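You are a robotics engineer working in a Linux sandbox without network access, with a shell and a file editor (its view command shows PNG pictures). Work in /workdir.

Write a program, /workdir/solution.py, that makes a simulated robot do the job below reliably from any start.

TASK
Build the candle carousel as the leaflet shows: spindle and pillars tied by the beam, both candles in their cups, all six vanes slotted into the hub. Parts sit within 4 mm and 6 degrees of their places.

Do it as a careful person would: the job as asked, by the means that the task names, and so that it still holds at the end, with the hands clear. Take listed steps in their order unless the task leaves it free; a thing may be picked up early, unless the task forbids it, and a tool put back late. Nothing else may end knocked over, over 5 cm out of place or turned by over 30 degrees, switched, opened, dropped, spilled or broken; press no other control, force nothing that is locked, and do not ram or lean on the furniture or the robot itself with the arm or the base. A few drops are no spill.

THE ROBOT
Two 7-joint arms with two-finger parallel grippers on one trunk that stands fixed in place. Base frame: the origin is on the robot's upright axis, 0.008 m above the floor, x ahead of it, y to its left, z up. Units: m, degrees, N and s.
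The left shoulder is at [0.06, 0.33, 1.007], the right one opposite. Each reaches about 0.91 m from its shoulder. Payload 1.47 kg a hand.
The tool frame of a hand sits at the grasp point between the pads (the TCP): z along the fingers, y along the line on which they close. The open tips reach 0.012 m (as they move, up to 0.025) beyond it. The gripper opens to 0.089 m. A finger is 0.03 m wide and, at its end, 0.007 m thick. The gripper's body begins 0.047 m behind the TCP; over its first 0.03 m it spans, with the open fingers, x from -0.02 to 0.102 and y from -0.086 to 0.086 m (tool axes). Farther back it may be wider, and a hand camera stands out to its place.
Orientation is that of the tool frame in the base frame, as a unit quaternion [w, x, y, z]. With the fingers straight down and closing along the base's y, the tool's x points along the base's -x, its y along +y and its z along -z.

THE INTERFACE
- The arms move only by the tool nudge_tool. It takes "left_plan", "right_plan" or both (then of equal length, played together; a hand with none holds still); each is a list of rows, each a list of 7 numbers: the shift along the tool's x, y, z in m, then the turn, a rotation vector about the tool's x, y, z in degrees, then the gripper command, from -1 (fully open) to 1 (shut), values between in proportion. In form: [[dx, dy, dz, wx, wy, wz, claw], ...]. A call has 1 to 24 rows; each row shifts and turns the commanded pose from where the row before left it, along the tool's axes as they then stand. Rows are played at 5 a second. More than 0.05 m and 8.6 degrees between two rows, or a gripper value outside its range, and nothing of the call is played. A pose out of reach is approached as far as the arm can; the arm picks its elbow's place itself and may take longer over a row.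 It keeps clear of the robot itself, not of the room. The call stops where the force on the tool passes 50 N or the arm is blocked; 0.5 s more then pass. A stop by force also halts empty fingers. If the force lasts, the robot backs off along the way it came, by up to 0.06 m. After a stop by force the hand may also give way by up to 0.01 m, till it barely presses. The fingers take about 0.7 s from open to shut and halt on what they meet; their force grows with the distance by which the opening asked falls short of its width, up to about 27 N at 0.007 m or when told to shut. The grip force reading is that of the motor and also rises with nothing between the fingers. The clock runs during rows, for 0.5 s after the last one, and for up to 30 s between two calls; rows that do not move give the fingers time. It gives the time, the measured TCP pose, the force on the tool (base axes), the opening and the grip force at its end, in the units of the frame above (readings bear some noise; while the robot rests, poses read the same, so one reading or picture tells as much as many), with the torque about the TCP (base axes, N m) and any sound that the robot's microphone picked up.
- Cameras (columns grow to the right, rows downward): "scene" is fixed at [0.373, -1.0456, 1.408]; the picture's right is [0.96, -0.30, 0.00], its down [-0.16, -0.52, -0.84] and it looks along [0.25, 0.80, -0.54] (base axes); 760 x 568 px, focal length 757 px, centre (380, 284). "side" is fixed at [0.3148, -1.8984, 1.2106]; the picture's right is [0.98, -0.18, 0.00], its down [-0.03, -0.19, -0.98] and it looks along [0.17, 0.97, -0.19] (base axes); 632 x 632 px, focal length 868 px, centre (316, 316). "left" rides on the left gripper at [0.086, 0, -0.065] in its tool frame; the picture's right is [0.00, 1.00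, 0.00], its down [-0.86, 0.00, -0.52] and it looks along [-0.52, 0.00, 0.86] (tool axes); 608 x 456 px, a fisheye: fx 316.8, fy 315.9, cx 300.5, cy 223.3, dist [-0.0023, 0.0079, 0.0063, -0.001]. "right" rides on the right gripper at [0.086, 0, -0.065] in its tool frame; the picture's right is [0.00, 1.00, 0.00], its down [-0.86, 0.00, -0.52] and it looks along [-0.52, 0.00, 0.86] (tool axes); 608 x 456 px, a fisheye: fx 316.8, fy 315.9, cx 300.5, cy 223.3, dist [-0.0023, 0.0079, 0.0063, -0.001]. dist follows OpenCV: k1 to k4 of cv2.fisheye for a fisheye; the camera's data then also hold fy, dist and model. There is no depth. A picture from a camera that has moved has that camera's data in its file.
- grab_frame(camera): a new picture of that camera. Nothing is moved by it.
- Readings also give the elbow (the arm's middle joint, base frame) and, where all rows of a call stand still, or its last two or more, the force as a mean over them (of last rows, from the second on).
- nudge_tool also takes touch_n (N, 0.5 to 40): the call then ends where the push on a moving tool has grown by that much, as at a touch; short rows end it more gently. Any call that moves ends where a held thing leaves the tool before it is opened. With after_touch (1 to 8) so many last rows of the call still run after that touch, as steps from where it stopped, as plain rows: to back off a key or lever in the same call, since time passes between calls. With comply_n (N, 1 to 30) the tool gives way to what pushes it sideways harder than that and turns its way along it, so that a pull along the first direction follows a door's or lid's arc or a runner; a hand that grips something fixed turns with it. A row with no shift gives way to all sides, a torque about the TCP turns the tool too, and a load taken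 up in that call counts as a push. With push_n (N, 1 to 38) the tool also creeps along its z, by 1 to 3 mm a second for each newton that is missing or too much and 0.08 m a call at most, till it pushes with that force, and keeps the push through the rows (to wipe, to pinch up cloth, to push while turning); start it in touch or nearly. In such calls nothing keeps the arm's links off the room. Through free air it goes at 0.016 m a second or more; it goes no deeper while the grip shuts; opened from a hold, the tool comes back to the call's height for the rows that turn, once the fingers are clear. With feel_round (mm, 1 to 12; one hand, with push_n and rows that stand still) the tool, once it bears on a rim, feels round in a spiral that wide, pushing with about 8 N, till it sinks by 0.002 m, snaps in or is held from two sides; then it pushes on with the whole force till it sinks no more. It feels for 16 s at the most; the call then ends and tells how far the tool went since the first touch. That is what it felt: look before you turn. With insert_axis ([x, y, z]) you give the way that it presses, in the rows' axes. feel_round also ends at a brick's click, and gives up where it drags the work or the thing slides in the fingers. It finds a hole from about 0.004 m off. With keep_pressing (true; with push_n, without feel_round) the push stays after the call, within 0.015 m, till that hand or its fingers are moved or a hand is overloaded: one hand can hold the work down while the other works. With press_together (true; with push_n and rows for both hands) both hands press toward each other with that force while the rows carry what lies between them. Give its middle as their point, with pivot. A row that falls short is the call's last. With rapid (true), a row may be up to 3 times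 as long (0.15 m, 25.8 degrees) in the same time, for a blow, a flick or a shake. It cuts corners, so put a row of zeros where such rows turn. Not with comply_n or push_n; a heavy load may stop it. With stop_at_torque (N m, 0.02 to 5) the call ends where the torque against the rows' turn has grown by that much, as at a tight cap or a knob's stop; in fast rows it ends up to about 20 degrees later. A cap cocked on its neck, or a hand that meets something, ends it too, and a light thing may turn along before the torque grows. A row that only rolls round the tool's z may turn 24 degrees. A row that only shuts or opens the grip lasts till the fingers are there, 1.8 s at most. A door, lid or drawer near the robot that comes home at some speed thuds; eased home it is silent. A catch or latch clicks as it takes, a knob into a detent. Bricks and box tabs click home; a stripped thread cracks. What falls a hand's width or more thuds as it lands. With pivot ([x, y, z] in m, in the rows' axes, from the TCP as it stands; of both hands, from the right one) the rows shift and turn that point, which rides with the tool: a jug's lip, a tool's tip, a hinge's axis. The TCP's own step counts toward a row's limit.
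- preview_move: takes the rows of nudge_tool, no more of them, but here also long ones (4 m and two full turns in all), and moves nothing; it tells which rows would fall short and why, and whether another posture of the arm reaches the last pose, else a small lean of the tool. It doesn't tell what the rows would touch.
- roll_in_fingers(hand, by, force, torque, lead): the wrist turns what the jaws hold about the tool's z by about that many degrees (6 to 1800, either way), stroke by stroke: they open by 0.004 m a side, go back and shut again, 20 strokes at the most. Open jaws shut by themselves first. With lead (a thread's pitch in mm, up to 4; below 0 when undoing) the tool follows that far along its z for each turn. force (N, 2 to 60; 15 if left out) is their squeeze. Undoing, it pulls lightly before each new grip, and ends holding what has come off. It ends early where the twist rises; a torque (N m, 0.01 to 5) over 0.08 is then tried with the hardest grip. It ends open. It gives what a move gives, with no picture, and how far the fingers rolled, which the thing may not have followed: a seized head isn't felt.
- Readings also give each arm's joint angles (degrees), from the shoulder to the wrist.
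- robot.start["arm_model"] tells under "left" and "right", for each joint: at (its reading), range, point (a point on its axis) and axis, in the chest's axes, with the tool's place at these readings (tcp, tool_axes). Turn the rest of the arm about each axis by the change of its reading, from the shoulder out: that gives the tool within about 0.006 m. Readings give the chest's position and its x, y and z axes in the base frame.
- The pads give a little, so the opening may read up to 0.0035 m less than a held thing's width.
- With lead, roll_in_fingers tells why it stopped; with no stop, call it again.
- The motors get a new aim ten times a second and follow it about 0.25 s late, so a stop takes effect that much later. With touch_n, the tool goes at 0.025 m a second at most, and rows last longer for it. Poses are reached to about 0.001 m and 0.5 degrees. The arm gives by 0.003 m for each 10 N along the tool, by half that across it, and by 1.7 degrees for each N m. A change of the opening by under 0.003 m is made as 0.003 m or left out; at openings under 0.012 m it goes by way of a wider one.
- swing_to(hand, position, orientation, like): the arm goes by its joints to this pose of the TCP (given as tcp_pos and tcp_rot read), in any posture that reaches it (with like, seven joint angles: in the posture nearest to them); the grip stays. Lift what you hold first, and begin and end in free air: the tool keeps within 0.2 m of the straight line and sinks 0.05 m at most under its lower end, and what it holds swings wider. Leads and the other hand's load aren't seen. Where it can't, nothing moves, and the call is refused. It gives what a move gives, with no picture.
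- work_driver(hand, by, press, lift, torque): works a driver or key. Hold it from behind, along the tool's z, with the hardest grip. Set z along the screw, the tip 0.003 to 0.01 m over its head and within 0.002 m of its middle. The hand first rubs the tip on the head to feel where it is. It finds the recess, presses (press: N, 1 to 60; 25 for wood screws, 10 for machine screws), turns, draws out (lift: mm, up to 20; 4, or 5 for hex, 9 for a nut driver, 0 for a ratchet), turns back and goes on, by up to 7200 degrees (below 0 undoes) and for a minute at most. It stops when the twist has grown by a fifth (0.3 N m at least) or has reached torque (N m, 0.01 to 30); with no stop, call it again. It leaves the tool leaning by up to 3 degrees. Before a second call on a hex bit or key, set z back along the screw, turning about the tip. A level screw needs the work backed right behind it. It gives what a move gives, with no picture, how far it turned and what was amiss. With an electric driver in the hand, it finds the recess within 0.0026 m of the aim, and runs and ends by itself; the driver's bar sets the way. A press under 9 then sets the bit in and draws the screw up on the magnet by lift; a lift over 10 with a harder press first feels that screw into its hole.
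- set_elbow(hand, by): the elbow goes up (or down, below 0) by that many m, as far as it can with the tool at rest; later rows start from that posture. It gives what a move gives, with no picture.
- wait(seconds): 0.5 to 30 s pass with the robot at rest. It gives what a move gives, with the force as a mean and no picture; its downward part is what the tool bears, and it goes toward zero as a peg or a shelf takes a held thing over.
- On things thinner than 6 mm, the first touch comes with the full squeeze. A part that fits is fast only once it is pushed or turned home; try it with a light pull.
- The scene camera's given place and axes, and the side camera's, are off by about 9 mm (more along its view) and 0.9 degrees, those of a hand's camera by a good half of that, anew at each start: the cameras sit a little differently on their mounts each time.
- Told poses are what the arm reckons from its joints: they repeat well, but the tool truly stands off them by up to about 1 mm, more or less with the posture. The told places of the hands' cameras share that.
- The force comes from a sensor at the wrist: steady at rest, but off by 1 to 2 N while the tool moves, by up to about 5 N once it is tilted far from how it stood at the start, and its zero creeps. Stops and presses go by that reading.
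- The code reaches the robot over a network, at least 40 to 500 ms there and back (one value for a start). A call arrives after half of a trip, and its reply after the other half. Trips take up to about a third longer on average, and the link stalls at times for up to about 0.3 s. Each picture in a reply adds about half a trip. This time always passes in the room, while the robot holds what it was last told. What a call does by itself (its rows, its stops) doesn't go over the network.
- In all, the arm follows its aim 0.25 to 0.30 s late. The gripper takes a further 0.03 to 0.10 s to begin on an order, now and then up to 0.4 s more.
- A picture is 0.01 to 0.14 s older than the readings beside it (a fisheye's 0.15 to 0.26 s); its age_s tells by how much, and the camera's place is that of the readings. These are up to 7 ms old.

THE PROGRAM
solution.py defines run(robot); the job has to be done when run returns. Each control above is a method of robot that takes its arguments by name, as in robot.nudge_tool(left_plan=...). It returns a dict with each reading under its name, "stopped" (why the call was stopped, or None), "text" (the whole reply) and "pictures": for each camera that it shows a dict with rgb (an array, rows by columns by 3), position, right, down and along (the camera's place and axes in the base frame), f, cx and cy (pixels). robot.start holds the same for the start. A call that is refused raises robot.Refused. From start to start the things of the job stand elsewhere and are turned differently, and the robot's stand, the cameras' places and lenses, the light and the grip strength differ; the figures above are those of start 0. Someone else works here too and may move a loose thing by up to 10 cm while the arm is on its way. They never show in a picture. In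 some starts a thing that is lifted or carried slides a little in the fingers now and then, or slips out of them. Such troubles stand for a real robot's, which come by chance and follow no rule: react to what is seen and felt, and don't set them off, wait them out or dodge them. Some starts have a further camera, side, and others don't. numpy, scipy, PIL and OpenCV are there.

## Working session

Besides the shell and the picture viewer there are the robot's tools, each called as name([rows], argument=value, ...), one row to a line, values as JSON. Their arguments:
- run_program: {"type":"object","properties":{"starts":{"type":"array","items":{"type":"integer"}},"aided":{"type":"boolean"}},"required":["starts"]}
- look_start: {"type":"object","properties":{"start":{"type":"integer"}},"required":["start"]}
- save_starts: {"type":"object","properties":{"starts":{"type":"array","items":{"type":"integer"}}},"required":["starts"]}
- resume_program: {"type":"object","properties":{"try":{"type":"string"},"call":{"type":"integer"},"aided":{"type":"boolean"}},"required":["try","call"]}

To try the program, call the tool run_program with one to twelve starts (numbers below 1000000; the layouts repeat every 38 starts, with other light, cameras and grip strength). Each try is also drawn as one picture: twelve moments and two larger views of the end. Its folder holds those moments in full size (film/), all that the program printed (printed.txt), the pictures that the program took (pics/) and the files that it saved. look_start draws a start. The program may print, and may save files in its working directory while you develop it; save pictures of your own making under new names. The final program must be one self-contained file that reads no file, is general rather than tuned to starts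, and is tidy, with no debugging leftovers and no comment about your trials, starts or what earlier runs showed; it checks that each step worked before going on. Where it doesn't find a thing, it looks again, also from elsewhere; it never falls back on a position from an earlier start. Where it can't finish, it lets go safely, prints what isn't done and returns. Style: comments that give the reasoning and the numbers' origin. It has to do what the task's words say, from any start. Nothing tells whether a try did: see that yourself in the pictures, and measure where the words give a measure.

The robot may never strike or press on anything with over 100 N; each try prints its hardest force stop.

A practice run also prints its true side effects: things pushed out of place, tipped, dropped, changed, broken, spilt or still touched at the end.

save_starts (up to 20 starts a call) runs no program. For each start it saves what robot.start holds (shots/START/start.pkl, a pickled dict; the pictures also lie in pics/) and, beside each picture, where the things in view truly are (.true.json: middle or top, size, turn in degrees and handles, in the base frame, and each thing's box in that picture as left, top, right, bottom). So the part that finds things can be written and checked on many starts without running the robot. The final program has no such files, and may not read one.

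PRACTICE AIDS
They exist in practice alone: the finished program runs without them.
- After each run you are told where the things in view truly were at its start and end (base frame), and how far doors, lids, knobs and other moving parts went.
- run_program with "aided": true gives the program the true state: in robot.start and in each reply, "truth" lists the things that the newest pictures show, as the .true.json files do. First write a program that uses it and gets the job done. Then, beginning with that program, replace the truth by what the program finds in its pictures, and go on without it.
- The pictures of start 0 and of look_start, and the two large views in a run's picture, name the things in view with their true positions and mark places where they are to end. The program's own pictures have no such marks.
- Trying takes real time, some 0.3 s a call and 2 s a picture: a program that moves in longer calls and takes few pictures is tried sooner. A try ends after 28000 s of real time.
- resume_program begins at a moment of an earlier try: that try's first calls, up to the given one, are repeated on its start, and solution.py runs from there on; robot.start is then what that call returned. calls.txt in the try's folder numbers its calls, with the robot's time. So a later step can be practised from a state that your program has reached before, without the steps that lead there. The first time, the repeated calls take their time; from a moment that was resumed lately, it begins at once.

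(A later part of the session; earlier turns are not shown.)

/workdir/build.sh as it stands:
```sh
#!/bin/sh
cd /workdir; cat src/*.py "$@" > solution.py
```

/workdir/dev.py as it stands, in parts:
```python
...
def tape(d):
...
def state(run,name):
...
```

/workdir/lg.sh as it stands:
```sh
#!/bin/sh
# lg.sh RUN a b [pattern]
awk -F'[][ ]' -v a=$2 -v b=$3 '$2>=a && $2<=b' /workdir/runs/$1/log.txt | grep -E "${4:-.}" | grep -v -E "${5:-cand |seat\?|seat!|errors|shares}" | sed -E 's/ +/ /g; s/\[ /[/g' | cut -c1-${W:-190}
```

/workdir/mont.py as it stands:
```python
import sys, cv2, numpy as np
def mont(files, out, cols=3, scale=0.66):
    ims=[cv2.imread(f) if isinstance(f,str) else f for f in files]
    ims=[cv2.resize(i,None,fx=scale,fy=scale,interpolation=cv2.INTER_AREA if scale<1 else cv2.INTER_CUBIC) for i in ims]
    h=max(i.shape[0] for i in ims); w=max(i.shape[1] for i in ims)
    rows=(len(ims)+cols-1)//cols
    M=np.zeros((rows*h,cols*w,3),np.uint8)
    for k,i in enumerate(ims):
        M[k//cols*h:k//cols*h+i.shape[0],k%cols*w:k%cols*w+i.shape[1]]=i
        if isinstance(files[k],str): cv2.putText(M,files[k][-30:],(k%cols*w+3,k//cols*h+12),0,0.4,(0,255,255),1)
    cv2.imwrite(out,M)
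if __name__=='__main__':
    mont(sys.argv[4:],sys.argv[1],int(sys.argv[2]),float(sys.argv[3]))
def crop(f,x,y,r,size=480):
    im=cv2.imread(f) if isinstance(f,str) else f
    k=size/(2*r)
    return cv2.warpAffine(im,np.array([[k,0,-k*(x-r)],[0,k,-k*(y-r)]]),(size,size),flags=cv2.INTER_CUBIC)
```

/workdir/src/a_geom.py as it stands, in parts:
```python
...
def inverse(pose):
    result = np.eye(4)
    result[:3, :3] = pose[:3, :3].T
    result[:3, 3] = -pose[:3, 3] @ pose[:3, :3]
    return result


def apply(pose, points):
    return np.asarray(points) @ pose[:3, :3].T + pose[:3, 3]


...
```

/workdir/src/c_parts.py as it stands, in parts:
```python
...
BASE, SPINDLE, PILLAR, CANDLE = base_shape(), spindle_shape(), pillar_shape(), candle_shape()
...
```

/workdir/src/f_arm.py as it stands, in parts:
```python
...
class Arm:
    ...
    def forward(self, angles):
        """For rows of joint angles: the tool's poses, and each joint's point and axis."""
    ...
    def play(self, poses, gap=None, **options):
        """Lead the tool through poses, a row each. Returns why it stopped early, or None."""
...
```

```bash
cd /workdir && cat src/c_*.py
```

```text
# ======================================================================================
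# The parts: paints, measures (mm, taken from close pictures) and ways to hold them
# ======================================================================================

ANY, RED, WOOD, BROWN, BRASS, WHITE, BLACK, BLUE = range(8)


def ramp(values, zero, one):
    return np.clip((values - zero) / (one - zero), 0, 1)


def hues(rgb):
    """Log ratios of red and of blue to green, which shade and exposure leave alone."""
    logs = np.log(cv2.GaussianBlur(rgb.astype(np.float32), (0, 0), 0.7) + 6)
    return logs[..., [0, 2]] - logs[..., [1]]


def colour_cast(rgb):
    """How far a camera's hues are off, going by the table top, the bluest thing in a picture of it."""
    hue = hues(rgb)[(rgb[..., 1] > 50) & (rgb.max(2) < 250)]
    blueness = hue[:, 1] - hue[:, 0]
    return np.median(hue[blueness > np.quantile(blueness, 0.9) - 0.2], 0) - [-0.18, 0.16]


def paint_maps(rgb, cast):
    """For each paint, how well each pixel matches it; the bounds lie between the paints' hues."""
    red, blue = (hues(rgb) - cast.astype(np.float32)).transpose(2, 0, 1)
    bright = rgb.max(2).astype(np.float32)
    warm, ruddy = ramp(red - blue, 0.15, 0.35), red + 0.7 * blue
    return np.array([
        np.full(red.shape, 0.7),
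        ramp(red + 1.3 * blue, 0.2, 0.45),
        warm * ramp(ruddy, 0.135, 0.085) * ramp(ruddy, -0.17, -0.09),
        warm * ramp(ruddy, 0.07, 0.12) * ramp(ruddy, 0.45, 0.3),
        warm * ramp(ruddy, -0.03, -0.15),
        ramp(np.hypot(red - 0.03, blue + 0.05), 0.18, 0.1) * ramp(bright, 55, 85),
        ramp(bright, 90, 60),
        ramp(blue - red, 0.05, 0.15)], np.float32)


SOCKET_SPAN, CUP_SPAN = 68, 71            # from the base's middle, along its x and its y
PLATE_TOP, SOCKET_TOP, BEARING_TOP = 18.7, 34, 38
PEG, PILLAR_LENGTH, SPINDLE_LENGTH = 12, 166, 200
BEAM_HEIGHT = 13
HUB_FLAT, HUB_HEIGHT = 26, 22
VANE_HALF = 5.9                           # half the height and width of a vane's root
BLADE_TWIST = 35


def mirrored(half):
    """An outline from its half at negative y."""
    return half + [(x, -y) for x, y in half[::-1] if y]


def base_shape():
    shape = Shape('base')
    shape.lathe([(0, 3), (97, 3), (97, 9.6), (91.7, 9.6), (91.7, PLATE_TOP), (0, PLATE_TOP)],
                BROWN, rims=(1, 2, 4), flanks=False)
    for side in (-1, 1):
        shape.lathe([(11.8, PLATE_TOP), (11.8, 33.7), (5, 33.7), (5, PLATE_TOP)],
                    RED, (side * SOCKET_SPAN, 0), rims=(1, 2))
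        shape.lathe([(16.4, PLATE_TOP), (16.4, 24.2), (10, 24.2), (10, 33.8), (7.7, 33.8)],
                    BRASS, (0, side * CUP_SPAN), rims=(1, 3))
    shape.lathe([(8.8, PLATE_TOP), (8.8, BEARING_TOP), (3, BEARING_TOP)], BRASS, rims=(1,))
    return shape.finish()


def spindle_shape():
    shape = Shape('spindle')
    shape.lathe([(0, 0), (2.4, 0), (2.4, 23.3)], ANY, rims=(1,))
    shape.lathe([(0, 23.3), (43.8, 23.3), (43.8, 27.7), (0, 27.7)], WHITE, rims=(1, 2))
    shape.lathe([(6.5, 27.7), (6.5, 133.5), (0, 133.5)], WOOD, rims=(1,))
    shape.lathe([(2.5, 133.5), (2.5, 199.6), (0, 199.6)], ANY, rims=(1,))
    # The figures on the disc may stand any way round, so they count as one drum.
    shape.cylinder(38, 33, 46, ANY)
    shape.cylinder(32, 46, 72, ANY)
    return shape.finish()


def pillar_shape():
    shape = Shape('pillar')
    foot = [(0, 0.3), (4.45, 0.3), (4.45, 12.3), (9, 12.3), (9, 20), (6.4, 25), (8.3, 30), (7, 35)]
    shape.lathe(foot + [(r, PILLAR_LENGTH - z) for r, z in foot[::-1]], WOOD, rims=(1, 3, 12, 14))
    return shape.finish()


def candle_shape():
    shape = Shape('candle')
    shape.lathe([(0, 0), (6.9, 0), (6.9, 63.6), (1, 72), (0, 72)], RED, rims=(1, 2))
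    return shape.finish()


def beam_shape():
    shape = Shape('beam')
    shape.slab((-83.9, 83.9), (-11.95, 11.95), (0.1, BEAM_HEIGHT - 0.1), RED)
    for x, radius in ((-SOCKET_SPAN, 4.7), (0, 2.9), (SOCKET_SPAN, 4.7)):
        shape.lathe([(11, BEAM_HEIGHT), (radius, BEAM_HEIGHT), (radius, 0), (11, 0)],
                    RED, (x, 0), rims=(1, 2))
    return shape.finish()


SLOT = mirrored([(0, -2.9), (-3.7, -2.9), (-3.7, -5.3), (-10.3, -5.3)])


def hub_shape():
    shape = Shape('hub')
    half_side = HUB_FLAT * np.tan(np.pi / 6)
    side = np.array([(0, -half_side)] + SLOT) + [HUB_FLAT, 0]
    outline = np.vstack([side @ turn(Z, 60 * k)[:2, :2].T for k in range(6)])
    shape.prism(outline, 0, HUB_HEIGHT, RED, walls=False)
    shape.prism(outline[::len(side)], 0, HUB_HEIGHT, RED, lid=False)
    shape.lathe([(3, 10), (3, 0), (10, 0)], RED, rims=(1,))
    for k in range(3):
        shape.box((-HUB_FLAT, HUB_FLAT), (-half_side, half_side), (0, HUB_HEIGHT), RED, turn(Z, 60 * k))
    return shape.finish()


def vane_shape():
    """The origin lies in the slot's mouth, x runs to the blade's tip."""
    shape = Shape('vane')
    heights = (-VANE_HALF, VANE_HALF)
    shape.prism(mirrored([(-9.7, -4.78), (-4, -4.78), (-4, -2.53), (0.6, -2.53)]), *heights,
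                WOOD, skip=(3,))
    shape.prism(mirrored([(0.6, -2.53), (0.6, -VANE_HALF), (24, -VANE_HALF)]), -5.65, 5.65,
                WOOD, skip=(5,))
    shape.box((-9.7, -4), (-4.78, 4.78), heights, WOOD)
    shape.box((-5, 2), (-2.53, 2.53), heights, WOOD)
    shape.box((0.6, 24), heights, (-5.65, 5.65), WOOD)
    blade = turn(X, BLADE_TWIST)
    shape.prism(mirrored([(24, -7.8), (74.2, -19.7), (82, -11.9), (84.1, 0)]), -1.2, 1.2,
                WOOD, blade, skip=(6,))
    for start, end, half_width in ((23, 82, 7.6), (35, 82, 10.4), (48, 80, 13.5), (61, 77, 16.6)):
        shape.box((start, end), (-half_width, half_width), (-1.2, 1.2), WOOD, blade)
    return shape.finish()


def plank_shape(name, long, wide, high):
    shape = Shape(name)
    shape.slab((-long / 2, long / 2), (-wide / 2, wide / 2), (0, high), BROWN)
    return shape.finish()


def leaflet_shape():
    """A card that leans back on a foot and a prop; its printed side faces -y."""
    shape = Shape('leaflet')
    front = shift(0, -96 * MM, 2.5 * MM) @ turn(X, -30)
    shape.prism([(-210, 0), (210, 0), (210, 2), (-210, 2)], 0, 301, WHITE, front)
    # Its lower edge stands out against the table; the rest is as pale as the wall behind it.
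    shape.box((-210, 210), (0, 3), (0, 30), WHITE, front)
    shape.box((-210, 210), (0, 3), (30, 301), ANY, front)
    shape.box((-210, 210), (-92, 97), (0, 2), ANY)
    shape.box((-210, 210), (-3, 0), (0, 255), ANY, shift(y=97 * MM) @ turn(X, 9))
    return shape.finish()


def finger_root(gap):
    """A finger hangs on a 55 mm link, so it comes forward as it shuts (mm along the tool's z)."""
    return -90.9 + np.sqrt(55 ** 2 - (gap / 2 - 9) ** 2)


FINGER_LENGTH, FINGER_HALF = 59.5, 15


@functools.lru_cache(64)
def hand_shape(gap):
    """The gripper in the tool frame at an opening in mm, with its camera and the last link."""
    shape = Shape('hand')
    y, z = gap / 2, finger_root(gap)
    for side in (turn(Z, 0), turn(Z, 180)):
        finger = side @ shift(0, (y + 0.1) * MM, z * MM)
        pad = [(-14.6, 24), (14.6, 24), (14.6, 57.4), (12.6, 59.4), (-12.6, 59.4), (-14.6, 57.4)]
        shape.prism(pad, -6.8, 0, BLACK, finger @ turn(X, 90), walls=False, skip=(0, 2, 4))
        for x in (-1, 1):
            shape.edge((16 * x, 6.8, 47), (16 * x, 6.8, 57), x * X, Y, BLACK, finger)
            shape.edge((15.3 * x, 2, 59), (15.3 * x, 7, 59), x * X, Z, BLACK, finger)
            shape.edge((14 * x, 8, 43.45), (14 * x, 11, 43.45), x * X, Z, BLACK, finger)
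        shape.box((-14.6, 14.6), (0, 6.8), (36, 58.8), BLACK, finger)
        shape.box((-14, 14), (0.5, 11.5), (15, 43.4), BLACK, finger)
        shape.box((-16, 16), (3, 22), (6, 24), BLACK, finger)
        shape.box((-12, 12), (12, 34), (-8, 12), BLACK, finger)
        for start, end, half_width in (((0, 35, -91), (0, y + 26, z), 7),
                                       ((0, 20, -76), (0, y + 11, z + 15), 16)):
            link = side @ frame(np.array(start) * MM, np.subtract(end, start), X)
            shape.box((-half_width, half_width), (-7, 7), (0, 55), BLACK, link)
    shape.box((-21, 21), (-50, 50), (-110, -47), WHITE)
    shape.box((-32, 32), (-48, 48), (-150, -88), WHITE)
    shape.cylinder(40, -290, -135, WHITE)
    shape.box((-62, -30), (-16, 16), (-114, -72), BLACK)
    shape.finish()
    # The camera and its stalk are there to be kept clear of; they hide nothing from the camera.
    stalk = np.array([(93, 0, -75, 27), (68, 0, -102, 13), (50, 0, -118, 13)]) * MM
    shape.balls = np.vstack([shape.balls, stalk])
    return shape


BASE, SPINDLE, PILLAR, CANDLE = base_shape(), spindle_shape(), pillar_shape(), candle_shape()
BEAM, HUB, VANE = beam_shape(), hub_shape(), vane_shape()
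RAIL, BLOCK = plank_shape('rail', 276, 40, 26), plank_shape('block', 280, 60, 23)
LEAFLET = leaflet_shape()
RODS = SPINDLE, PILLAR, CANDLE

DOWN = turn(X, 180)    # fingers down, camera toward +x


def raised(mm):
    return shift(z=mm * MM)


# How each thing rests above the table top, and the turn after which it looks the same again.
RESTS = {
    BASE: [(raised(0), 180)], RAIL: [(raised(0), 180)], BLOCK: [(raised(0), 180)],
    LEAFLET: [(turn(Z, -160), 140)],
    SPINDLE: [(raised(0), 1), (raised(1.2) @ turn(Y, 29.5), 360), (raised(49) @ turn(Y, 103.5), 360)],
    PILLAR: [(raised(10), 1), (raised(9) @ turn(Y, 90), 180)],
    # By its paint alone a lying candle is the same both ways round, so each way is fitted.
    CANDLE: [(raised(5), 1), (raised(0), 1)] + [(raised(7) @ turn(Y, way), 180) for way in (90, -90)],
    BEAM: [(raised(0), 180), (raised(12) @ turn(X, 90), 180)],
    HUB: [(raised(0), 60), (raised(HUB_HEIGHT) @ turn(X, 180), 60), (raised(HUB_FLAT) @ turn(Y, 90), 360)],
    VANE: [(raised(20.1) @ turn(Y, 3), 360), (raised(11) @ turn(Y, 6.5) @ turn(X, -33.5), 360)],
}
# The rests in which a part is put down to be taken anew.
LAYOVERS = {shape: rests[1:] for shape, rests in RESTS.items()} | {HUB: RESTS[HUB]}
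# No grasp reaches the beam both on its side and flat. Let go at a lean of over 28 degrees, it tips flat.
LAYOVERS[BEAM] = [RESTS[BEAM][0], (raised(9) @ turn(X, 48), 360)]


def tumbles(shape):
    """Rests after a fall: at any slope, on the table or on a plank or the base, some 22 mm up."""
    slopes, rolls = {PILLAR: (range(20, 91, 10), [0]), CANDLE: (range(0, 151, 15), [0]),
                     SPINDLE: (range(0, 121, 12), [0]), HUB: (range(0, 181, 20), [0]),
                     BEAM: (range(0, 61, 10), range(0, 180, 45)),
                     VANE: (range(-48, 49, 16), range(0, 180, 30))}[shape]
    poses = [turn(Y, slope) @ turn(X, roll) for slope in slopes for roll in rolls]
    return [(shift(z=floor - (apply(pose, shape.balls[:, :3])[:, 2] - 0.8 * shape.balls[:, 3]).min()) @ pose, 360)
            for pose in poses for floor in (2 * MM, 22 * MM)]


ROUND = [turn(Z, angle) for angle in range(0, 360, 15)]
# The poses, in a part's own frame, in which it is the same as before.
SYMMETRIES = {
    SPINDLE: ROUND, CANDLE: ROUND, BASE: ROUND,
    PILLAR: ROUND + [raised(PILLAR_LENGTH) @ turn(X, 180) @ spin for spin in ROUND],
    BEAM: [side @ spin for side in (raised(0), raised(BEAM_HEIGHT) @ turn(X, 180)) for spin in ROUND[::12]],
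    HUB: ROUND[::4], VANE: [turn(X, 0), turn(X, 180)],
}

# The leaflet's steps in their order: where each part sits on the base, or a vane on the hub.
NEEDLE_TIP, HUB_HOLE = 220.2, 16
SEATS = {
    SPINDLE: [raised(NEEDLE_TIP - SPINDLE_LENGTH)],
    PILLAR: [shift(x=side * SOCKET_SPAN * MM) @ raised(21) for side in (-1, 1)],
    CANDLE: [shift(y=side * CUP_SPAN * MM) @ raised(20.3) for side in (-1, 1)],
    BEAM: [raised(174.6)],
    HUB: [raised(NEEDLE_TIP - HUB_HOLE)],
    VANE: [turn(Z, 60 * k) @ shift(x=25.85 * MM) @ raised(16.1) for k in range(6)],
}
# The turns about its upright axis with which a part may go into its seat.
SPINS = {SPINDLE: ROUND, PILLAR: ROUND, CANDLE: ROUND, BEAM: ROUND[::12], HUB: ROUND, VANE: ROUND[:1]}


class Grasp:
    """The tool's pose on a part, the fingers closing along the part's y on width (mm).

    The tool points down, leaning toward +x by pitch. The fingers' lowest corner, or for a
    pitch of 0 the middle of their ends, lies at (x, z). They open by slack a side to get there.
    """

    def __init__(self, width, pitch, x, z, slack, cost=0.0, turned=np.eye(4), firm=True):
        tip = finger_root(width) + FINGER_LENGTH
        self.pose = (turned @ shift(x * MM, 0, z * MM) @ turn(Y, -pitch) @ DOWN
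                     @ shift(np.sign(pitch) * FINGER_HALF * MM, 0, -tip * MM))
        self.width, self.gap, self.cost, self.firm = width, width + 2 * slack, cost, firm
        self.pitch = pitch  # DEV


def crossing(width, height, pitch, beyond, cost, slack=8, firm=True):
    """A grasp on a rod along z, which the tool's axis crosses at height, beyond (mm) from the tips."""
    sine, cosine = np.sin(np.radians(pitch)), np.cos(np.radians(pitch))
    return Grasp(width, pitch, beyond * sine - np.sign(pitch) * FINGER_HALF * cosine,
                 height - beyond * cosine - FINGER_HALF * abs(sine), slack, cost, firm=firm)


def rod_grasps(width, height, pitches, ends):
    """Deep grasps, and shallow ones whose tips end 5.5 mm past the axis, for a rod that lies.
    The loose grasps, at the (width, height) of ends, fetch one that has rolled against something."""
    shallow = [(pitch, (5.5 - FINGER_HALF * np.cos(np.radians(pitch))) / abs(np.sin(np.radians(pitch))))
               for pitch in (-60, -45, 45, 60, 75, 90)]
    return ([crossing(width, height, pitch, 12, 0.4 * (pitch < 0)) for pitch in pitches]
            + [crossing(width, height, pitch, beyond, 2.0 - abs(pitch) / 90) for pitch, beyond in shallow]
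            + [crossing(*end, pitch, 5.5, 4.0, slack=3, firm=False)
               for end in [(width, height), *ends] for pitch in (-90, 90)])


def slab_grasps(width, lowest, turned):
    """Grasps on a flat part, with the pads' patch about its middle."""
    return [Grasp(width, pitch, np.sign(pitch) * (abs(pitch) - 45) / 3.5, lowest, 7,
                  (abs(pitch) / 70) ** 2 + 0.3 * (pitch < 0), turn(Z, turned)) for pitch in (-35, -20, 0, 20, 35, 50, 62)]


def beam_grasps():
    """The loose grasps take a fallen beam by an end, or on its side by the top of its broad faces."""
    on_side = inverse(shift(0, BEAM_HEIGHT / 2 * MM, 12 * MM) @ turn(X, 90))
    return (slab_grasps(24, 2, 0) + [Grasp(24, 0, x, 2, 3, 4.0, firm=False) for x in (-60, 60)]
            + [Grasp(BEAM_HEIGHT, pitch, x, 12.5, 5, 1 + abs(x) / 20, on_side, firm=False)
               for pitch, x in ((-30, -8), (0, 0), (30, 8), (0, -60), (0, 60))])


def hub_grasps():
    """The loose grasps are for a fallen hub. Across two corners it is turned over, a quarter
    turn at a time; by its faces it is fetched, standing on edge, from where it has rolled."""
    on_edge = inverse(shift(0, -HUB_HEIGHT / 2 * MM) @ turn(Z, 90) @ RESTS[HUB][2][0])
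    return (slab_grasps(2 * HUB_FLAT, 3, 30) + [Grasp(HUB_HEIGHT, 0, 0, 30, 5, 4.0, on_edge, firm=False)]
            + [Grasp(60, pitch, (pitch - 50) / 3, 3, 6, 1.0, side, firm=False)
               for pitch in (30, 45, 60) for side, _ in RESTS[HUB][:2]])


def vane_grasps():
    """A finger is wider than a vane's root, so only its corner dips in between hub and blade,
    with the camera over the tenon. The loose grasps pinch a lying vane by its root's edges."""
    grasps = []
    for z, pitches, cost in ((-3.5, (35, 42, 50, 58), 0.0), (-1.0, (24, 32, 40, 50, 58), 0.8)):
        for pitch in pitches:
            slope = np.tan(np.radians(pitch))
            nearest, farthest = (6.6 - z) / slope, 21.8 - (5.5 - z) * slope
            grasps.append(Grasp(2 * VANE_HALF, pitch, -(nearest + farthest) / 2, z, 3,
                                cost + ((pitch - 40) / 30) ** 2, turn(Z, 180)))
    for roll, pitch, end in itertools.product((18, 34, 50), (-25, 0, 25, 45), (0, 180)):
        grasps.append(Grasp(15.5, pitch, (11 if pitch else 8) * np.cos(np.radians(end)), -5.5, 7,
                            1.0 + abs(roll - 34) / 30, turn(X, roll) @ turn(Z, end), firm=False))
    return grasps


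GRASPS = {
    SPINDLE: rod_grasps(13, 112, (-45, -30, 30, 45, 60, 75), [(13, 92), (5, 5)]),
    PILLAR: (rod_grasps(14, 100, (-40, 35, 50, 65, 80), [(18, 18)])
             + [crossing(18, 148, pitch, 12, 1.5) for pitch in (0, 20)]),
    CANDLE: rod_grasps(14, 52, (-30, -15, 0, 15, 30, 45, 60), [(14, 5), (14, 30)]),
    BEAM: beam_grasps(), HUB: hub_grasps(), VANE: vane_grasps(),
}
HANDLES = GRASPS[VANE][:4]
```

```bash
cd /workdir && cat > t47.py <<'E'
from dev import *
J=state('032_start109','205P')
st,calls=tape('runs/032_start109')
arm=J.arms[1]
print(arm.pose)
A=[np.array(calls[i][2]['right_joint angles']) for i in (201,205)]
path=np.linspace(*A,12)
pil=[t for t in J.things if t.shape is PILLAR][0]
top=apply(pil.place,np.array([[0,0,.166],[0,0,.15],[0,0,.1]]))
print(top)
for p in arm.forward(path)[0]:
    print((apply(inverse(p),top)*1e3).round().tolist())
sp=[t for t in J.things if t.shape is SPINDLE][0]
top=apply(sp.place,np.array([[0,0,.2],[0,0,.13]]))
for p in arm.forward(path)[0][:3]:
    print((apply(inverse(p),top)*1e3).round().tolist())
for i in (203,204): print([p['file'] for p in calls[i][2]['pictures'].values()])
E
python t47.py; ls runs/032_start109/film | head -20; sed -n 200,212p runs/032_start109/calls.txt
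```

```text
[[ 0.09  0.99  0.05  0.75]
 [ 0.86 -0.11  0.5  -0.11]
 [ 0.5  -0.   -0.86  0.87]
 [ 0.    0.    0.    1.  ]]
[[ 0.68 -0.14  0.93]
 [ 0.68 -0.14  0.91]
 [ 0.68 -0.14  0.86]]
[[-3.0, -71.0, -67.0], [-11.0, -71.0, -53.0], [-36.0, -71.0, -10.0]]
[[4.0, -72.0, -60.0], [-4.0, -72.0, -46.0], [-29.0, -72.0, -2.0]]
[[10.0, -74.0, -53.0], [2.0, -74.0, -39.0], [-22.0, -74.0, 5.0]]
[[17.0, -76.0, -46.0], [9.0, -76.0, -32.0], [-16.0, -76.0, 12.0]]
[[23.0, -78.0, -39.0], [15.0, -78.0, -25.0], [-9.0, -77.0, 19.0]]
[[30.0, -80.0, -32.0], [22.0, -79.0, -18.0], [-2.0, -79.0, 26.0]]
[[36.0, -82.0, -25.0], [29.0, -81.0, -11.0], [5.0, -81.0, 33.0]]
[[43.0, -83.0, -18.0], [35.0, -83.0, -4.0], [11.0, -83.0, 40.0]]
[[49.0, -85.0, -11.0], [42.0, -85.0, 3.0], [18.0, -85.0, 47.0]]
[[56.0, -88.0, -4.0], [49.0, -87.0, 10.0], [25.0, -87.0, 54.0]]
[[63.0, -90.0, 2.0], [55.0, -89.0, 17.0], [32.0, -88.0, 61.0]]
[[69.0, -92.0, 9.0], [62.0, -91.0, 23.0], [39.0, -90.0, 68.0]]
[[68.0, -73.0, -65.0], [34.0, -72.0, -3.0]]
[[74.0, -75.0, -58.0], [41.0, -75.0, 4.0]]
[[80.0, -78.0, -51.0], [48.0, -77.0, 11.0]]
['runs/032_start109/pics/240_left.png']
['runs/032_start109/pics/241_right.png']
00_0s.png
01_70s.png
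02_140s.png
03_225s.png
04_352s.png
05_555s.png
06_852s.png
07_1049s.png
08_1291s.png
09_1591s.png
10_2062s.png
11_2470s.png
200 401.4 s grab_frame
201 403.4 s nudge_tool
202 405.3 s nudge_tool
203 406.5 s wait
204 406.7 s grab_frame
205 406.9 s grab_frame
206 410.8 s swing_to
207 412.7 s swing_to
208 414.6 s swing_to
209 416.6 s swing_to
210 417.6 s swing_to
211 418.8 s wait
212 418.9 s grab_frame
```

```bash
cd /workdir && cat > t48.py <<'E'
import cv2,numpy as np
d='runs/032_start109/'
a=cv2.imread(d+'pics/240_left.png'); b=cv2.imread(d+'pics/241_right.png')
c=cv2.imread(d+'film/04_352s.png'); e=cv2.imread(d+'film/05_555s.png')
print(c.shape)
top=np.hstack([a,b]); bot=np.hstack([c,e]); bot=cv2.resize(bot,(top.shape[1],int(bot.shape[0]*top.shape[1]/bot.shape[1])))
cv2.imwrite('m.jpg',cv2.resize(np.vstack([top,bot]),None,fx=1.3,fy=1.3))
E
python t48.py
```

```text
(400, 640, 3)
```

View /workdir/m.jpg

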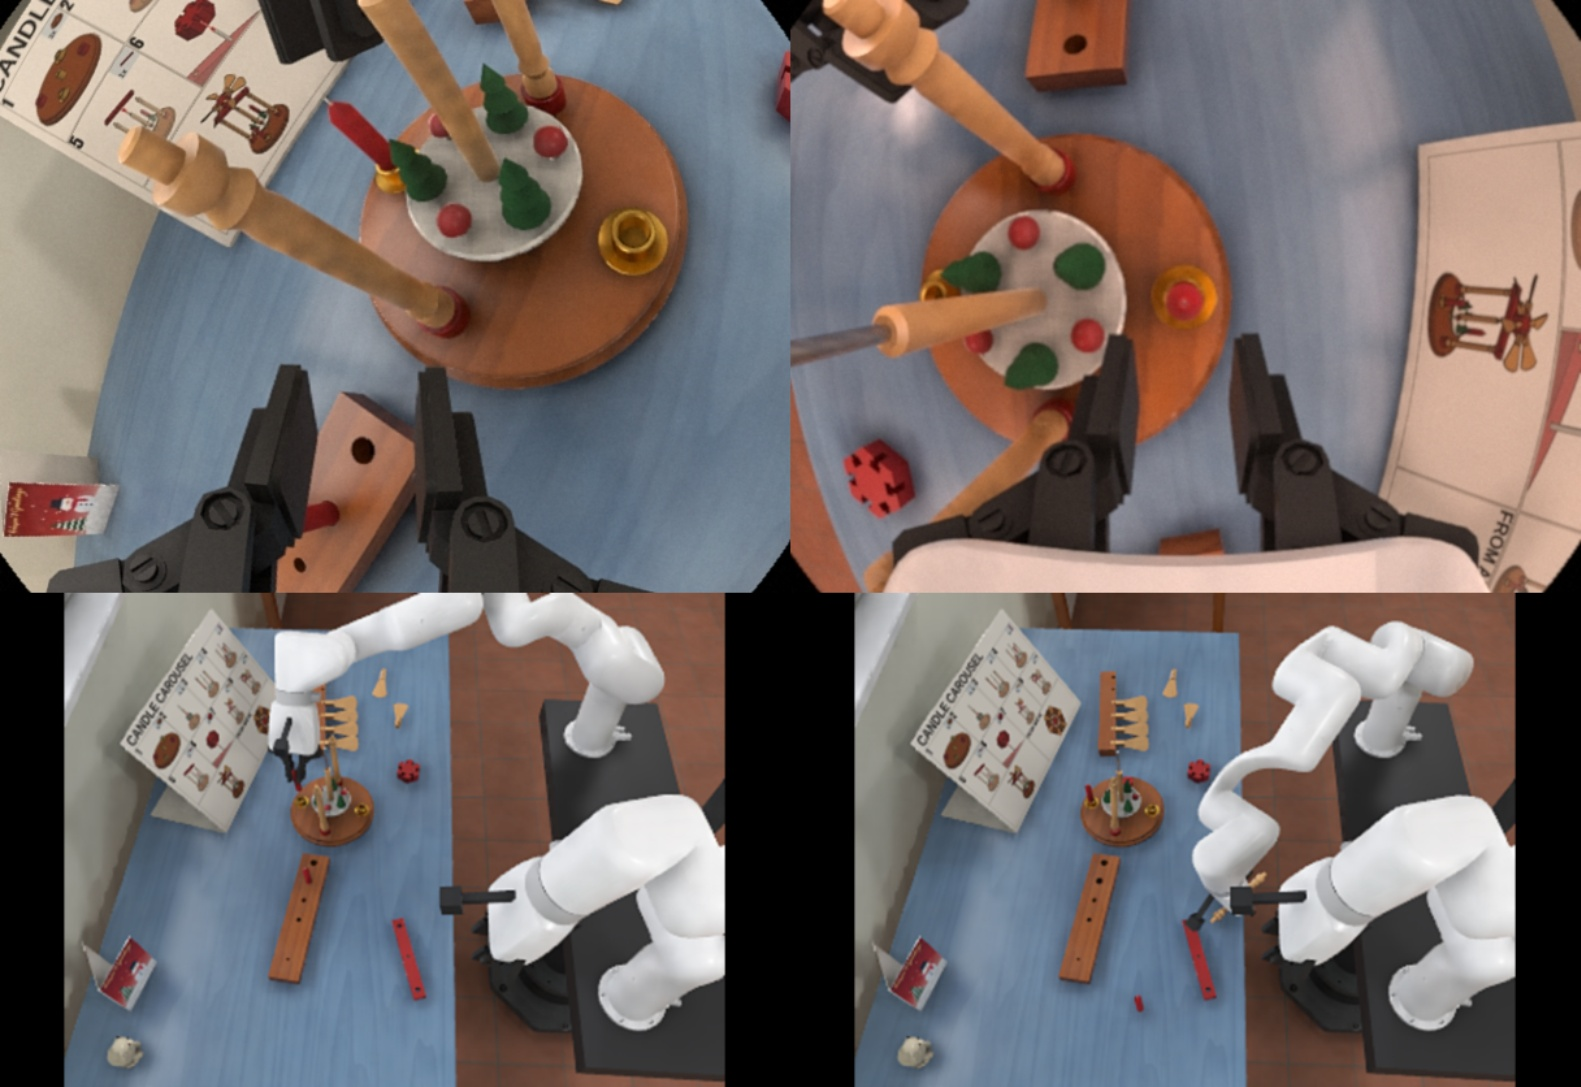

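```bash
cd /workdir && W=700 ./lg.sh 032_start109 212 275 . XXX | grep -v cand\  | head -50; cat tap.py
```

```text
[212 419s] pre-grasp candle 0.9 [-1.02 -1.43 -0. -0. -0. -0. ]
[214 424s] gap 13.7 [-0.5 -0.5 0.5]
[218 431s] vantage 4.56
[218 431s] watch [86.6 -150. 100. ] [-5. 43. -0. 90. 56. 83. -54.]
[222 438s] vantage 5.61
[222 438s] watch [-153.09 -88.39 176.78] [-3. 18. -2. 152. -51. -49. -29.]
[231 456s] measured spindle ['0.69 32', '0.90 95', '0.91 79'] [0.54 0.42 0.41 1.41 -3.26 -0. ] 
[231 456s] measured candle ['0.89 43', '0.88 29', '0.62 10'] [0.02 -0.51 0.54 -0.21 -0.18 -0. ] 
[231 456s] errors [-1.2 0.2 -1.8 0. 0.3 -0.2] [0.3 -0.2 -1.1 0.2 -0.1 -0.2] [0.9 0. -0.4 -0.1 0.1 0.1]
[231 456s] shares ba 0.83/285 sp 0.89/206 pi 0.04/231 pi 0.35/82 ca 0.86/19 ca 0.91/82
[231 456s] MISHAP candle 2 of 2 the pillar is not where it was
[266 505s] base [685.78 -70.31 741.15] 0.81 608 [7.43 -2.39 5.1 0.16 -0.1 -0.46] [0.22 2.2 -5.46 0.11 -0.29 0.43]
[266 505s] seat? hub 0.0 [1.45 -1.83 -0.06 -0.28 1.9 0. ] [0.97 10.49 0. ]
[266 505s] seat? beam 0.05 [-2.28 -1.97 0.49 0.06 -0.31 -2.57] [0.97 10.49 0. ]
[266 505s] seat? pillar 0.36 [-0.61 0.9 -1.07 -2.44 -0.3 -0.01] [0. 0. 0.]
[266 505s] seat? pillar 0.15 [0.03 0.2 -0.08 1.31 0.31 -0. ] [0. 0. 0.]
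[266 505s] seat? spindle 0.88 [-0.09 -0.65 0.48 -3.4 0.34 0.01] [0. 0. 0.]
[266 505s] seat? candle 0.89 [-0.14 0.05 0.07 0.12 0.15 -0. ] [0. 0. 0.]
[266 505s] seat? candle 0.0 [-0.05 0.1 -0.03 -0.31 -0.22 -0. ] [0. 0. 0.]
[266 505s] SURVEY 6 [('ba', 686, -70, 762), ('ca', 384, 390, 1124), ('pi+', 688, -3, 844), ('sp+', 681, -69, 861), ('ca+', 756, -78, 798), ('le', 971, -223, 875), ('bl', 720, 198, 753), ('ra', 758, -373, 755), ('pi', 415, 138, 749), ('be', 494, 276, 748), ('hu', 513, -192, 753), ('va', 545, -378, 749), ('va', 695, -310, 760), ('va', 599, -493, 749), ('va', 700, -356, 760), ('va', 689, -265, 760), ('va', 705, -402, 761)]
[270 532s] put down [0.65 0.19 -14.03]
[272 535s] PLAN pillar right 1.44 75 [52. 53. -0. 68. 1. 74. 4.] True [12. 44. -0. 127. -13. -66. 3.]


# ---- dev only ----
import pickle as _pk, time as _time, traceback as _tb
_run = run
_logf = None
def log(*a):
    global _logf
    if _logf is None: _logf = open('log.txt', 'w')
    print(f'[{_Tap.n} {_Tap.t:.0f}s]', *a, file=_logf, flush=True)
def mmdeg(T): return untwist(T)*[1e3,1e3,1e3,57.3,57.3,57.3]
class _Tap:
    n = 0; t = 0
    def __init__(s, r):
        s.start = dict(r.start); s.start['pictures'] = dict(r.start.get('pictures') or {})
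        for n in ('left', 'right'):
            if n not in s.start['pictures']: s.start['pictures'][n] = r.grab_frame(camera=n)['pictures'][n]
        s._r = r; s.Refused = r.Refused; s._f = open('tape.pkl', 'wb'); _pk.dump(s.start, s._f); s.truth = r.start.get('truth')
    def __getattr__(s, name):
        def call(**k):
            _Tap.n += 1
            try: rep = getattr(s._r, name)(**k)
            except s.Refused as e:
                _pk.dump((name, k, str(e)), s._f); s._f.flush(); log('REFUSED', name, e); raise
            c = dict(rep); c['pictures'] = {n: {a: b for a, b in p.items() if a != 'rgb'} for n, p in rep.get('pictures', {}).items()}
            _pk.dump((name, k, c), s._f); s._f.flush(); _Tap.t = rep.get('t', _Tap.t); s.truth = rep.get('truth'); s.last = rep
            return rep
        return call
def run(robot):
    np.set_printoptions(precision=2, suppress=True, linewidth=200)
    t0 = _time.time()
    try: _run(_Tap(robot))
    except Exception: log(_tb.format_exc()); print(_tb.format_exc()[-400:])
    log('END real', round(_time.time() - t0), 'cpu', round(_time.process_time()))
def snap(views, things, others):
    ims = []
    for view in views:
        im = cv2.resize(view.picture['rgb'][..., ::-1], None, fx=3, fy=3, interpolation=cv2.INTER_CUBIC)
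        for t in trace_all([view], things, others, 2):
            pl, cl = t.nearest_edges(np.zeros(t.count))
            for q, e, c in zip(view.pixels(apply(view.place(t.thing), t.points)), pl, cl):
                cv2.circle(im, tuple(int(v) for v in np.round((q * 3 + 1) * 16)), 22, (0,255,0) if abs(e) < .5 and c > .2 else (0,255,255) if abs(e) < 1 and c > .1 else (255,0,255), -1, cv2.LINE_AA, 4)
        ims.append(im)
    cv2.imwrite(f'snap{_Tap.n:03d}.jpg', np.hstack(ims), [1, 85])
    cs = [np.clip(v.pixels(v.place(things[-1])[:3, 3]) * 3, 320, [1824 - 320, 1368 - 320]).astype(int) for v in views]
    cv2.imwrite(f'zoom{_Tap.n:03d}.jpg', np.hstack([im[y-300:y+300, x-300:x+300] for im, (x, y) in zip(ims, cs)]), [1, 92])
def dump_state(job, name):
    arms = job.arms; T = list(job.things)
    T += [x for x in [job.base, job.leaflet] if x and x not in T]
    d = dict(n=len(job.things), things=[(t.shape.name, t.pose, arms.index(t.holder) if t.holder else None, T.index(t.bearer) if t.bearer in T else None) for t in T],
             arms=[dict(pose=a.pose, angles=a.angles, gap=a.gap, aim=a.aim, asked_gap=a.asked_gap, mount=a.mount.pose, error=a.error.pose, load=T.index(a.load) if a.load in T else None,
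                        grasp=GRASPS[a.load.shape].index(a.grasp) if a.load and a.grasp in GRASPS[a.load.shape] else None) for a in arms],
             table=(job.table.height, job.table.outline), sway=job.sway)
    _pk.dump(d, open(name, 'wb'))
_init = Job.__init__
def _keep(self, robot): _Tap.job = self; _init(self, robot)
Job.__init__ = _keep
_log = log
def log(*a):
    _log(*a)
    if a[0] in ('MISHAP', 'PLAN', 'TURN', 'SURVEY'): dump_state(_Tap.job, f'{getattr(_Tap, "dir", ".")}/state{_Tap.n}{a[0][0]}.pkl')
def fumble(*a): pass
```

```bash
cd /workdir && cat > t47.py <<'E'
from dev import *
st,calls=tape('runs/032_start109')
open('solution.py','w').write(f'''
import time
def run(robot):
    time.sleep(2.5)
    t=robot.wait(seconds=0.5)['t']
    for k in {[calls[i][1] for i in (205,206)]!r}:
        r=robot.swing_to(**k); print(round(r['t']-t,2), r['text'][-300:])
        r=robot.wait(seconds=1.0); print(r['text'][-200:])
        robot.grab_frame(camera='left'); t=robot.grab_frame(camera='right').get('t',r['t'])
''')
print(calls[205][2]['text'][-400:]); print(calls[206][2]['text'][-400:])
E
python t47.py; cat solution.py
```

```text
os: [0.7515, -0.2249, 0.9021]
right_tcp_rot: [-0.158, 0.763, 0.6, 0.182]
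right_ft_force: [0.3, 0.8, -0.1]
right_torque: [-0.14, 0.04, 0.0]
right_finger_gap: 0.0296
right_grasp_force: 0.0
right_joint angles: [1.5, 46.3, -1.5, 64.7, 31.1, 66.5, -87.9]
right_elbow: [0.308, -0.3252, 1.1709]
chest position: [-0.0002, 0.0002, 1.0068]
chest axes: [[1.0, 0.0, 0.0001], [0.0, 1.0, 0.0], [-0.0001, 0.0, 1.0]]
0.3296, 1.1022]
right_tcp_rot: [-0.086, 0.926, 0.333, 0.156]
right_ft_force: [0.1, 1.1, 0.5]
right_torque: [-0.2, 0.05, -0.04]
right_finger_gap: 0.0296
right_grasp_force: 0.1
right_joint angles: [-4.0, 1.9, -2.7, 97.3, 18.0, 69.7, -50.8]
right_elbow: [0.122, -0.3371, 1.2979]
chest position: [-0.0002, 0.0002, 1.0068]
chest axes: [[1.0, -0.0001, 0.0], [0.0001, 1.0, 0.0], [0.0, 0.0, 1.0]]
heard: thud

import time
def run(robot):
    time.sleep(2.5)
    t=robot.wait(seconds=0.5)['t']
    for k in [{'hand': 'right', 'position': [0.7519982315610368, -0.22569345324004952, 0.9023634448226139], 'orientation': [-0.15830698357145664, 0.7638595806631261, 0.5989366998265361, 0.18092061679796878], 'like': [0.43810402429352047, 46.45889701547829, 0.14917984638938134, 64.43844166702786, 29.850328532731677, 66.3683111002663, -87.19804940149776]}, {'hand': 'right', 'position': [0.6005766321535658, -0.3293380881916271, 1.10191783771323], 'orientation': [-0.08662403854982843, 0.925648016667378, 0.3339321135385819, 0.15543927667331442], 'like': [-5.989425622657086, 2.1308772454022, -0.7001288862896804, 96.98848282472792, 17.954452405706014, 69.91030915065566, -50.93921997114144]}]:
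        r=robot.swing_to(**k); print(round(r['t']-t,2), r['text'][-300:])
        r=robot.wait(seconds=1.0); print(r['text'][-200:])
        robot.grab_frame(camera='left'); t=robot.grab_frame(camera='right').get('t',r['t'])
```

resume_program(try="032_start109", call=205)

```text
start 109: the program ran to its end; ended at 418 s after 9 calls; force stops 0; side effects: none; picture: runs/033_start109/film.png
truly, at the start (base frame, m): carousel base middle [0.685, -0.072, 0.76], turned -96.0 degrees; carousel spindle middle [0.686, 0.395, 0.829], turned 60.0 degrees; carousel pillar middle [0.72, 0.214, 0.834], turned -6.0 degrees; carousel candle middle [0.711, 0.124, 0.782], turned -6.0 degrees; carousel pillar middle [0.716, 0.169, 0.834], turned -6.0 degrees; carousel candle middle [0.707, 0.08, 0.782], turned -6.0 degrees; carousel beam middle [0.493, 0.276, 0.747], turned 108.0 degrees; carousel hub middle [0.513, -0.192, 0.752], turned 115.0 degrees; carousel vane middle [0.688, -0.265, 0.759], turned -173.0 degrees; carousel vane middle [0.693, -0.311, 0.759], turned -173.0 degrees; carousel vane middle [0.699, -0.356, 0.759], turned -173.0 degrees; carousel vane middle [0.704, -0.402, 0.759], turned -173.0 degrees; carousel vane middle [0.545, -0.38, 0.748], turned -93.0 degrees; carousel vane middle [0.599, -0.492, 0.748], turned 86.0 degrees
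truly, at the end (base frame, m): carousel base middle [0.685, -0.072, 0.76], turned -96.0 degrees; carousel spindle middle [0.685, -0.071, 0.861], turned -93.0 degrees; carousel pillar middle [0.692, -0.004, 0.845], turned 62.0 degrees; carousel candle middle [0.711, 0.124, 0.782], turned -6.0 degrees; carousel pillar middle [0.681, -0.134, 0.845], turned -14.0 degrees; carousel candle middle [0.755, -0.079, 0.797], turned 78.0 degrees; carousel beam middle [0.493, 0.276, 0.747], turned 108.0 degrees; carousel hub middle [0.513, -0.192, 0.752], turned 115.0 degrees; carousel vane middle [0.688, -0.265, 0.759], turned -173.0 degrees; carousel vane middle [0.693, -0.311, 0.759], turned -173.0 degrees; carousel vane middle [0.699, -0.356, 0.759], turned -173.0 degrees; carousel vane middle [0.704, -0.402, 0.759], turned -173.0 degrees; carousel vane middle [0.545, -0.38, 0.748], turned -93.0 degrees; carousel vane middle [0.599, -0.492, 0.748], turned 86.0 degrees; carousel parts block middle [0.719, 0.199, 0.752], turned -96.0 degrees; vane rail middle [0.758, -0.373, 0.754], turned -173.0 degrees
1.2 .0]
right_torque: [-0.16, -0.05, -0.06]
right_finger_gap: 0.0296
right_grasp_force: 0.1
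right_joint angles: [1.3, 46.3, -1.6, 64.5, 31.1, 66.8, -87.9]
right_elbow: [0.308, -0.3259, 1.171]
chest position: [-0.0001, 0.0001, 1.0068]
chest axes: [[1.0, -0.0002, 0.0], [0.0002, 1.0, 0.0], [0.0, 0.0, 1.0]]
_joint angles: [1.5, 46.4, -1.5, 64.6, 31.1, 66.5, -87.8]
right_elbow: [0.308, -0.325, 1.1711]
chest position: [-0.0001, 0.0002, 1.0068]
chest axes: [[1.0, 0.0, 0.0], [0.0, 1.0, 0.0], [0.0, 0.0, 1.0]]
2.2 0.5]
right_torque: [-0.15, 0.02, -0.03]
right_finger_gap: 0.0296
right_grasp_force: 0.1
right_joint angles: [-6.6, 2.0, 0.1, 97.1, 17.7, 69.7, -50.9]
right_elbow: [0.1222, -0.3368, 1.298]
chest position: [-0.0002, 0.0002, 1.0068]
chest axes: [[1.0, -0.0002, 0.0], [0.0002, 1.0, 0.0], [0.0, 0.0, 1.0]]
_joint angles: [-6.6, 2.1, 0.0, 97.0, 17.7, 69.9, -51.0]
right_elbow: [0.1232, -0.3371, 1.298]
chest position: [-0.0001, 0.0002, 1.0068]
chest axes: [[1.0, 0.0, 0.0], [0.0, 1.0, 0.0], [0.0, 0.0, 1.0]]
```

```bash
cd /workdir && ls runs/033_start109/pics | tail -20; cat > t48.py <<'E'
import cv2,numpy as np,glob
d='runs/033_start109/'
fs=sorted(glob.glob(d+'pics/*left.png'))[-3:]; print(fs)
ims=[cv2.imread('runs/032_start109/pics/240_left.png')]+[cv2.imread(f) for f in fs]
ims=[cv2.resize(i[:330,60:560],None,fx=1.5,fy=1.5) for i in ims]
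while len(ims)<4: ims.append(ims[0]*0)
cv2.imwrite('m.jpg',np.vstack([np.hstack(ims[:2]),np.hstack(ims[2:])]))
E
python t48.py
```

```text
242_right.json
242_right.png
246_left.json
246_left.png
247_right.json
247_right.png
251_left.json
251_left.png
252_right.json
252_right.png
['runs/033_start109/pics/246_left.png', 'runs/033_start109/pics/251_left.png']
```

View /workdir/m.jpg

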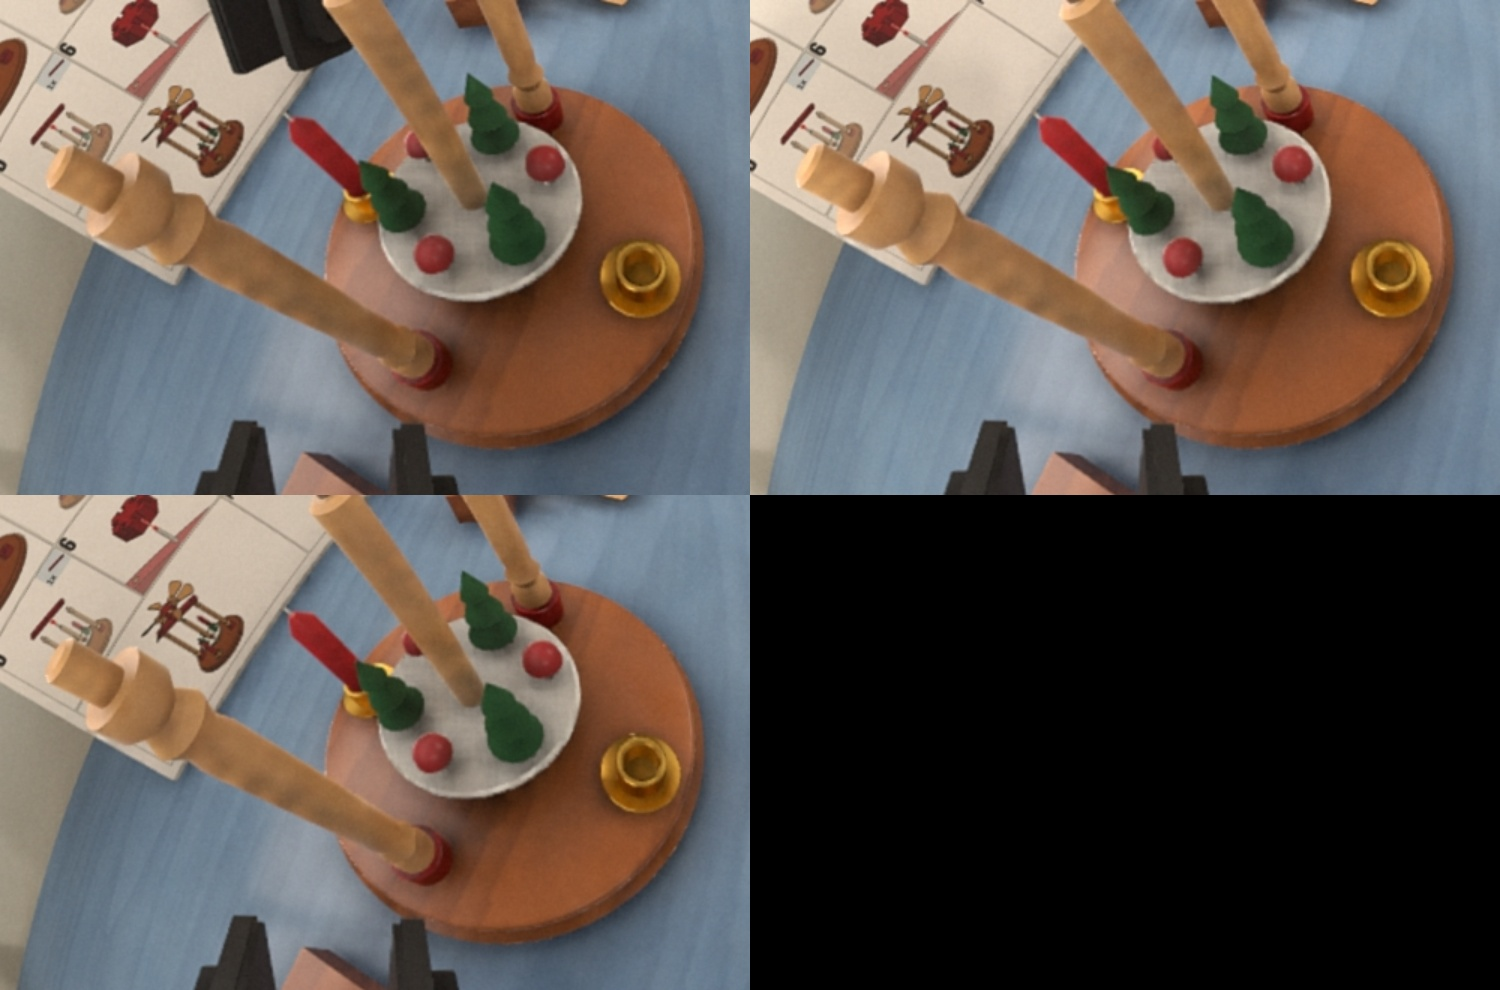

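```bash
cd /workdir && cat > ex10.py <<'E'

def run(robot):
    arm=Arm(robot,'right')
    goal=np.array([1.5, 46.3, -1.5, 64.7, 31.1, 66.5, -87.9])
    way=arm.forward(np.linspace(arm.angles,goal,24))[0]
    print((way[0]-arm.pose)[:3,3]*1e3)
    fix=arm.pose@inverse(way[0])
    for k in range(0,24,6):
        print(arm.play([fix@p for p in way[k:k+6]],29.6,touch_n=1.0), arm.pose[:3,3]*1e3, arm.force)
        robot.wait(seconds=0.5); robot.grab_frame(camera='left'); robot.grab_frame(camera='right')
E
./build.sh ex10.py tap.py
```

```text
(no output)
```

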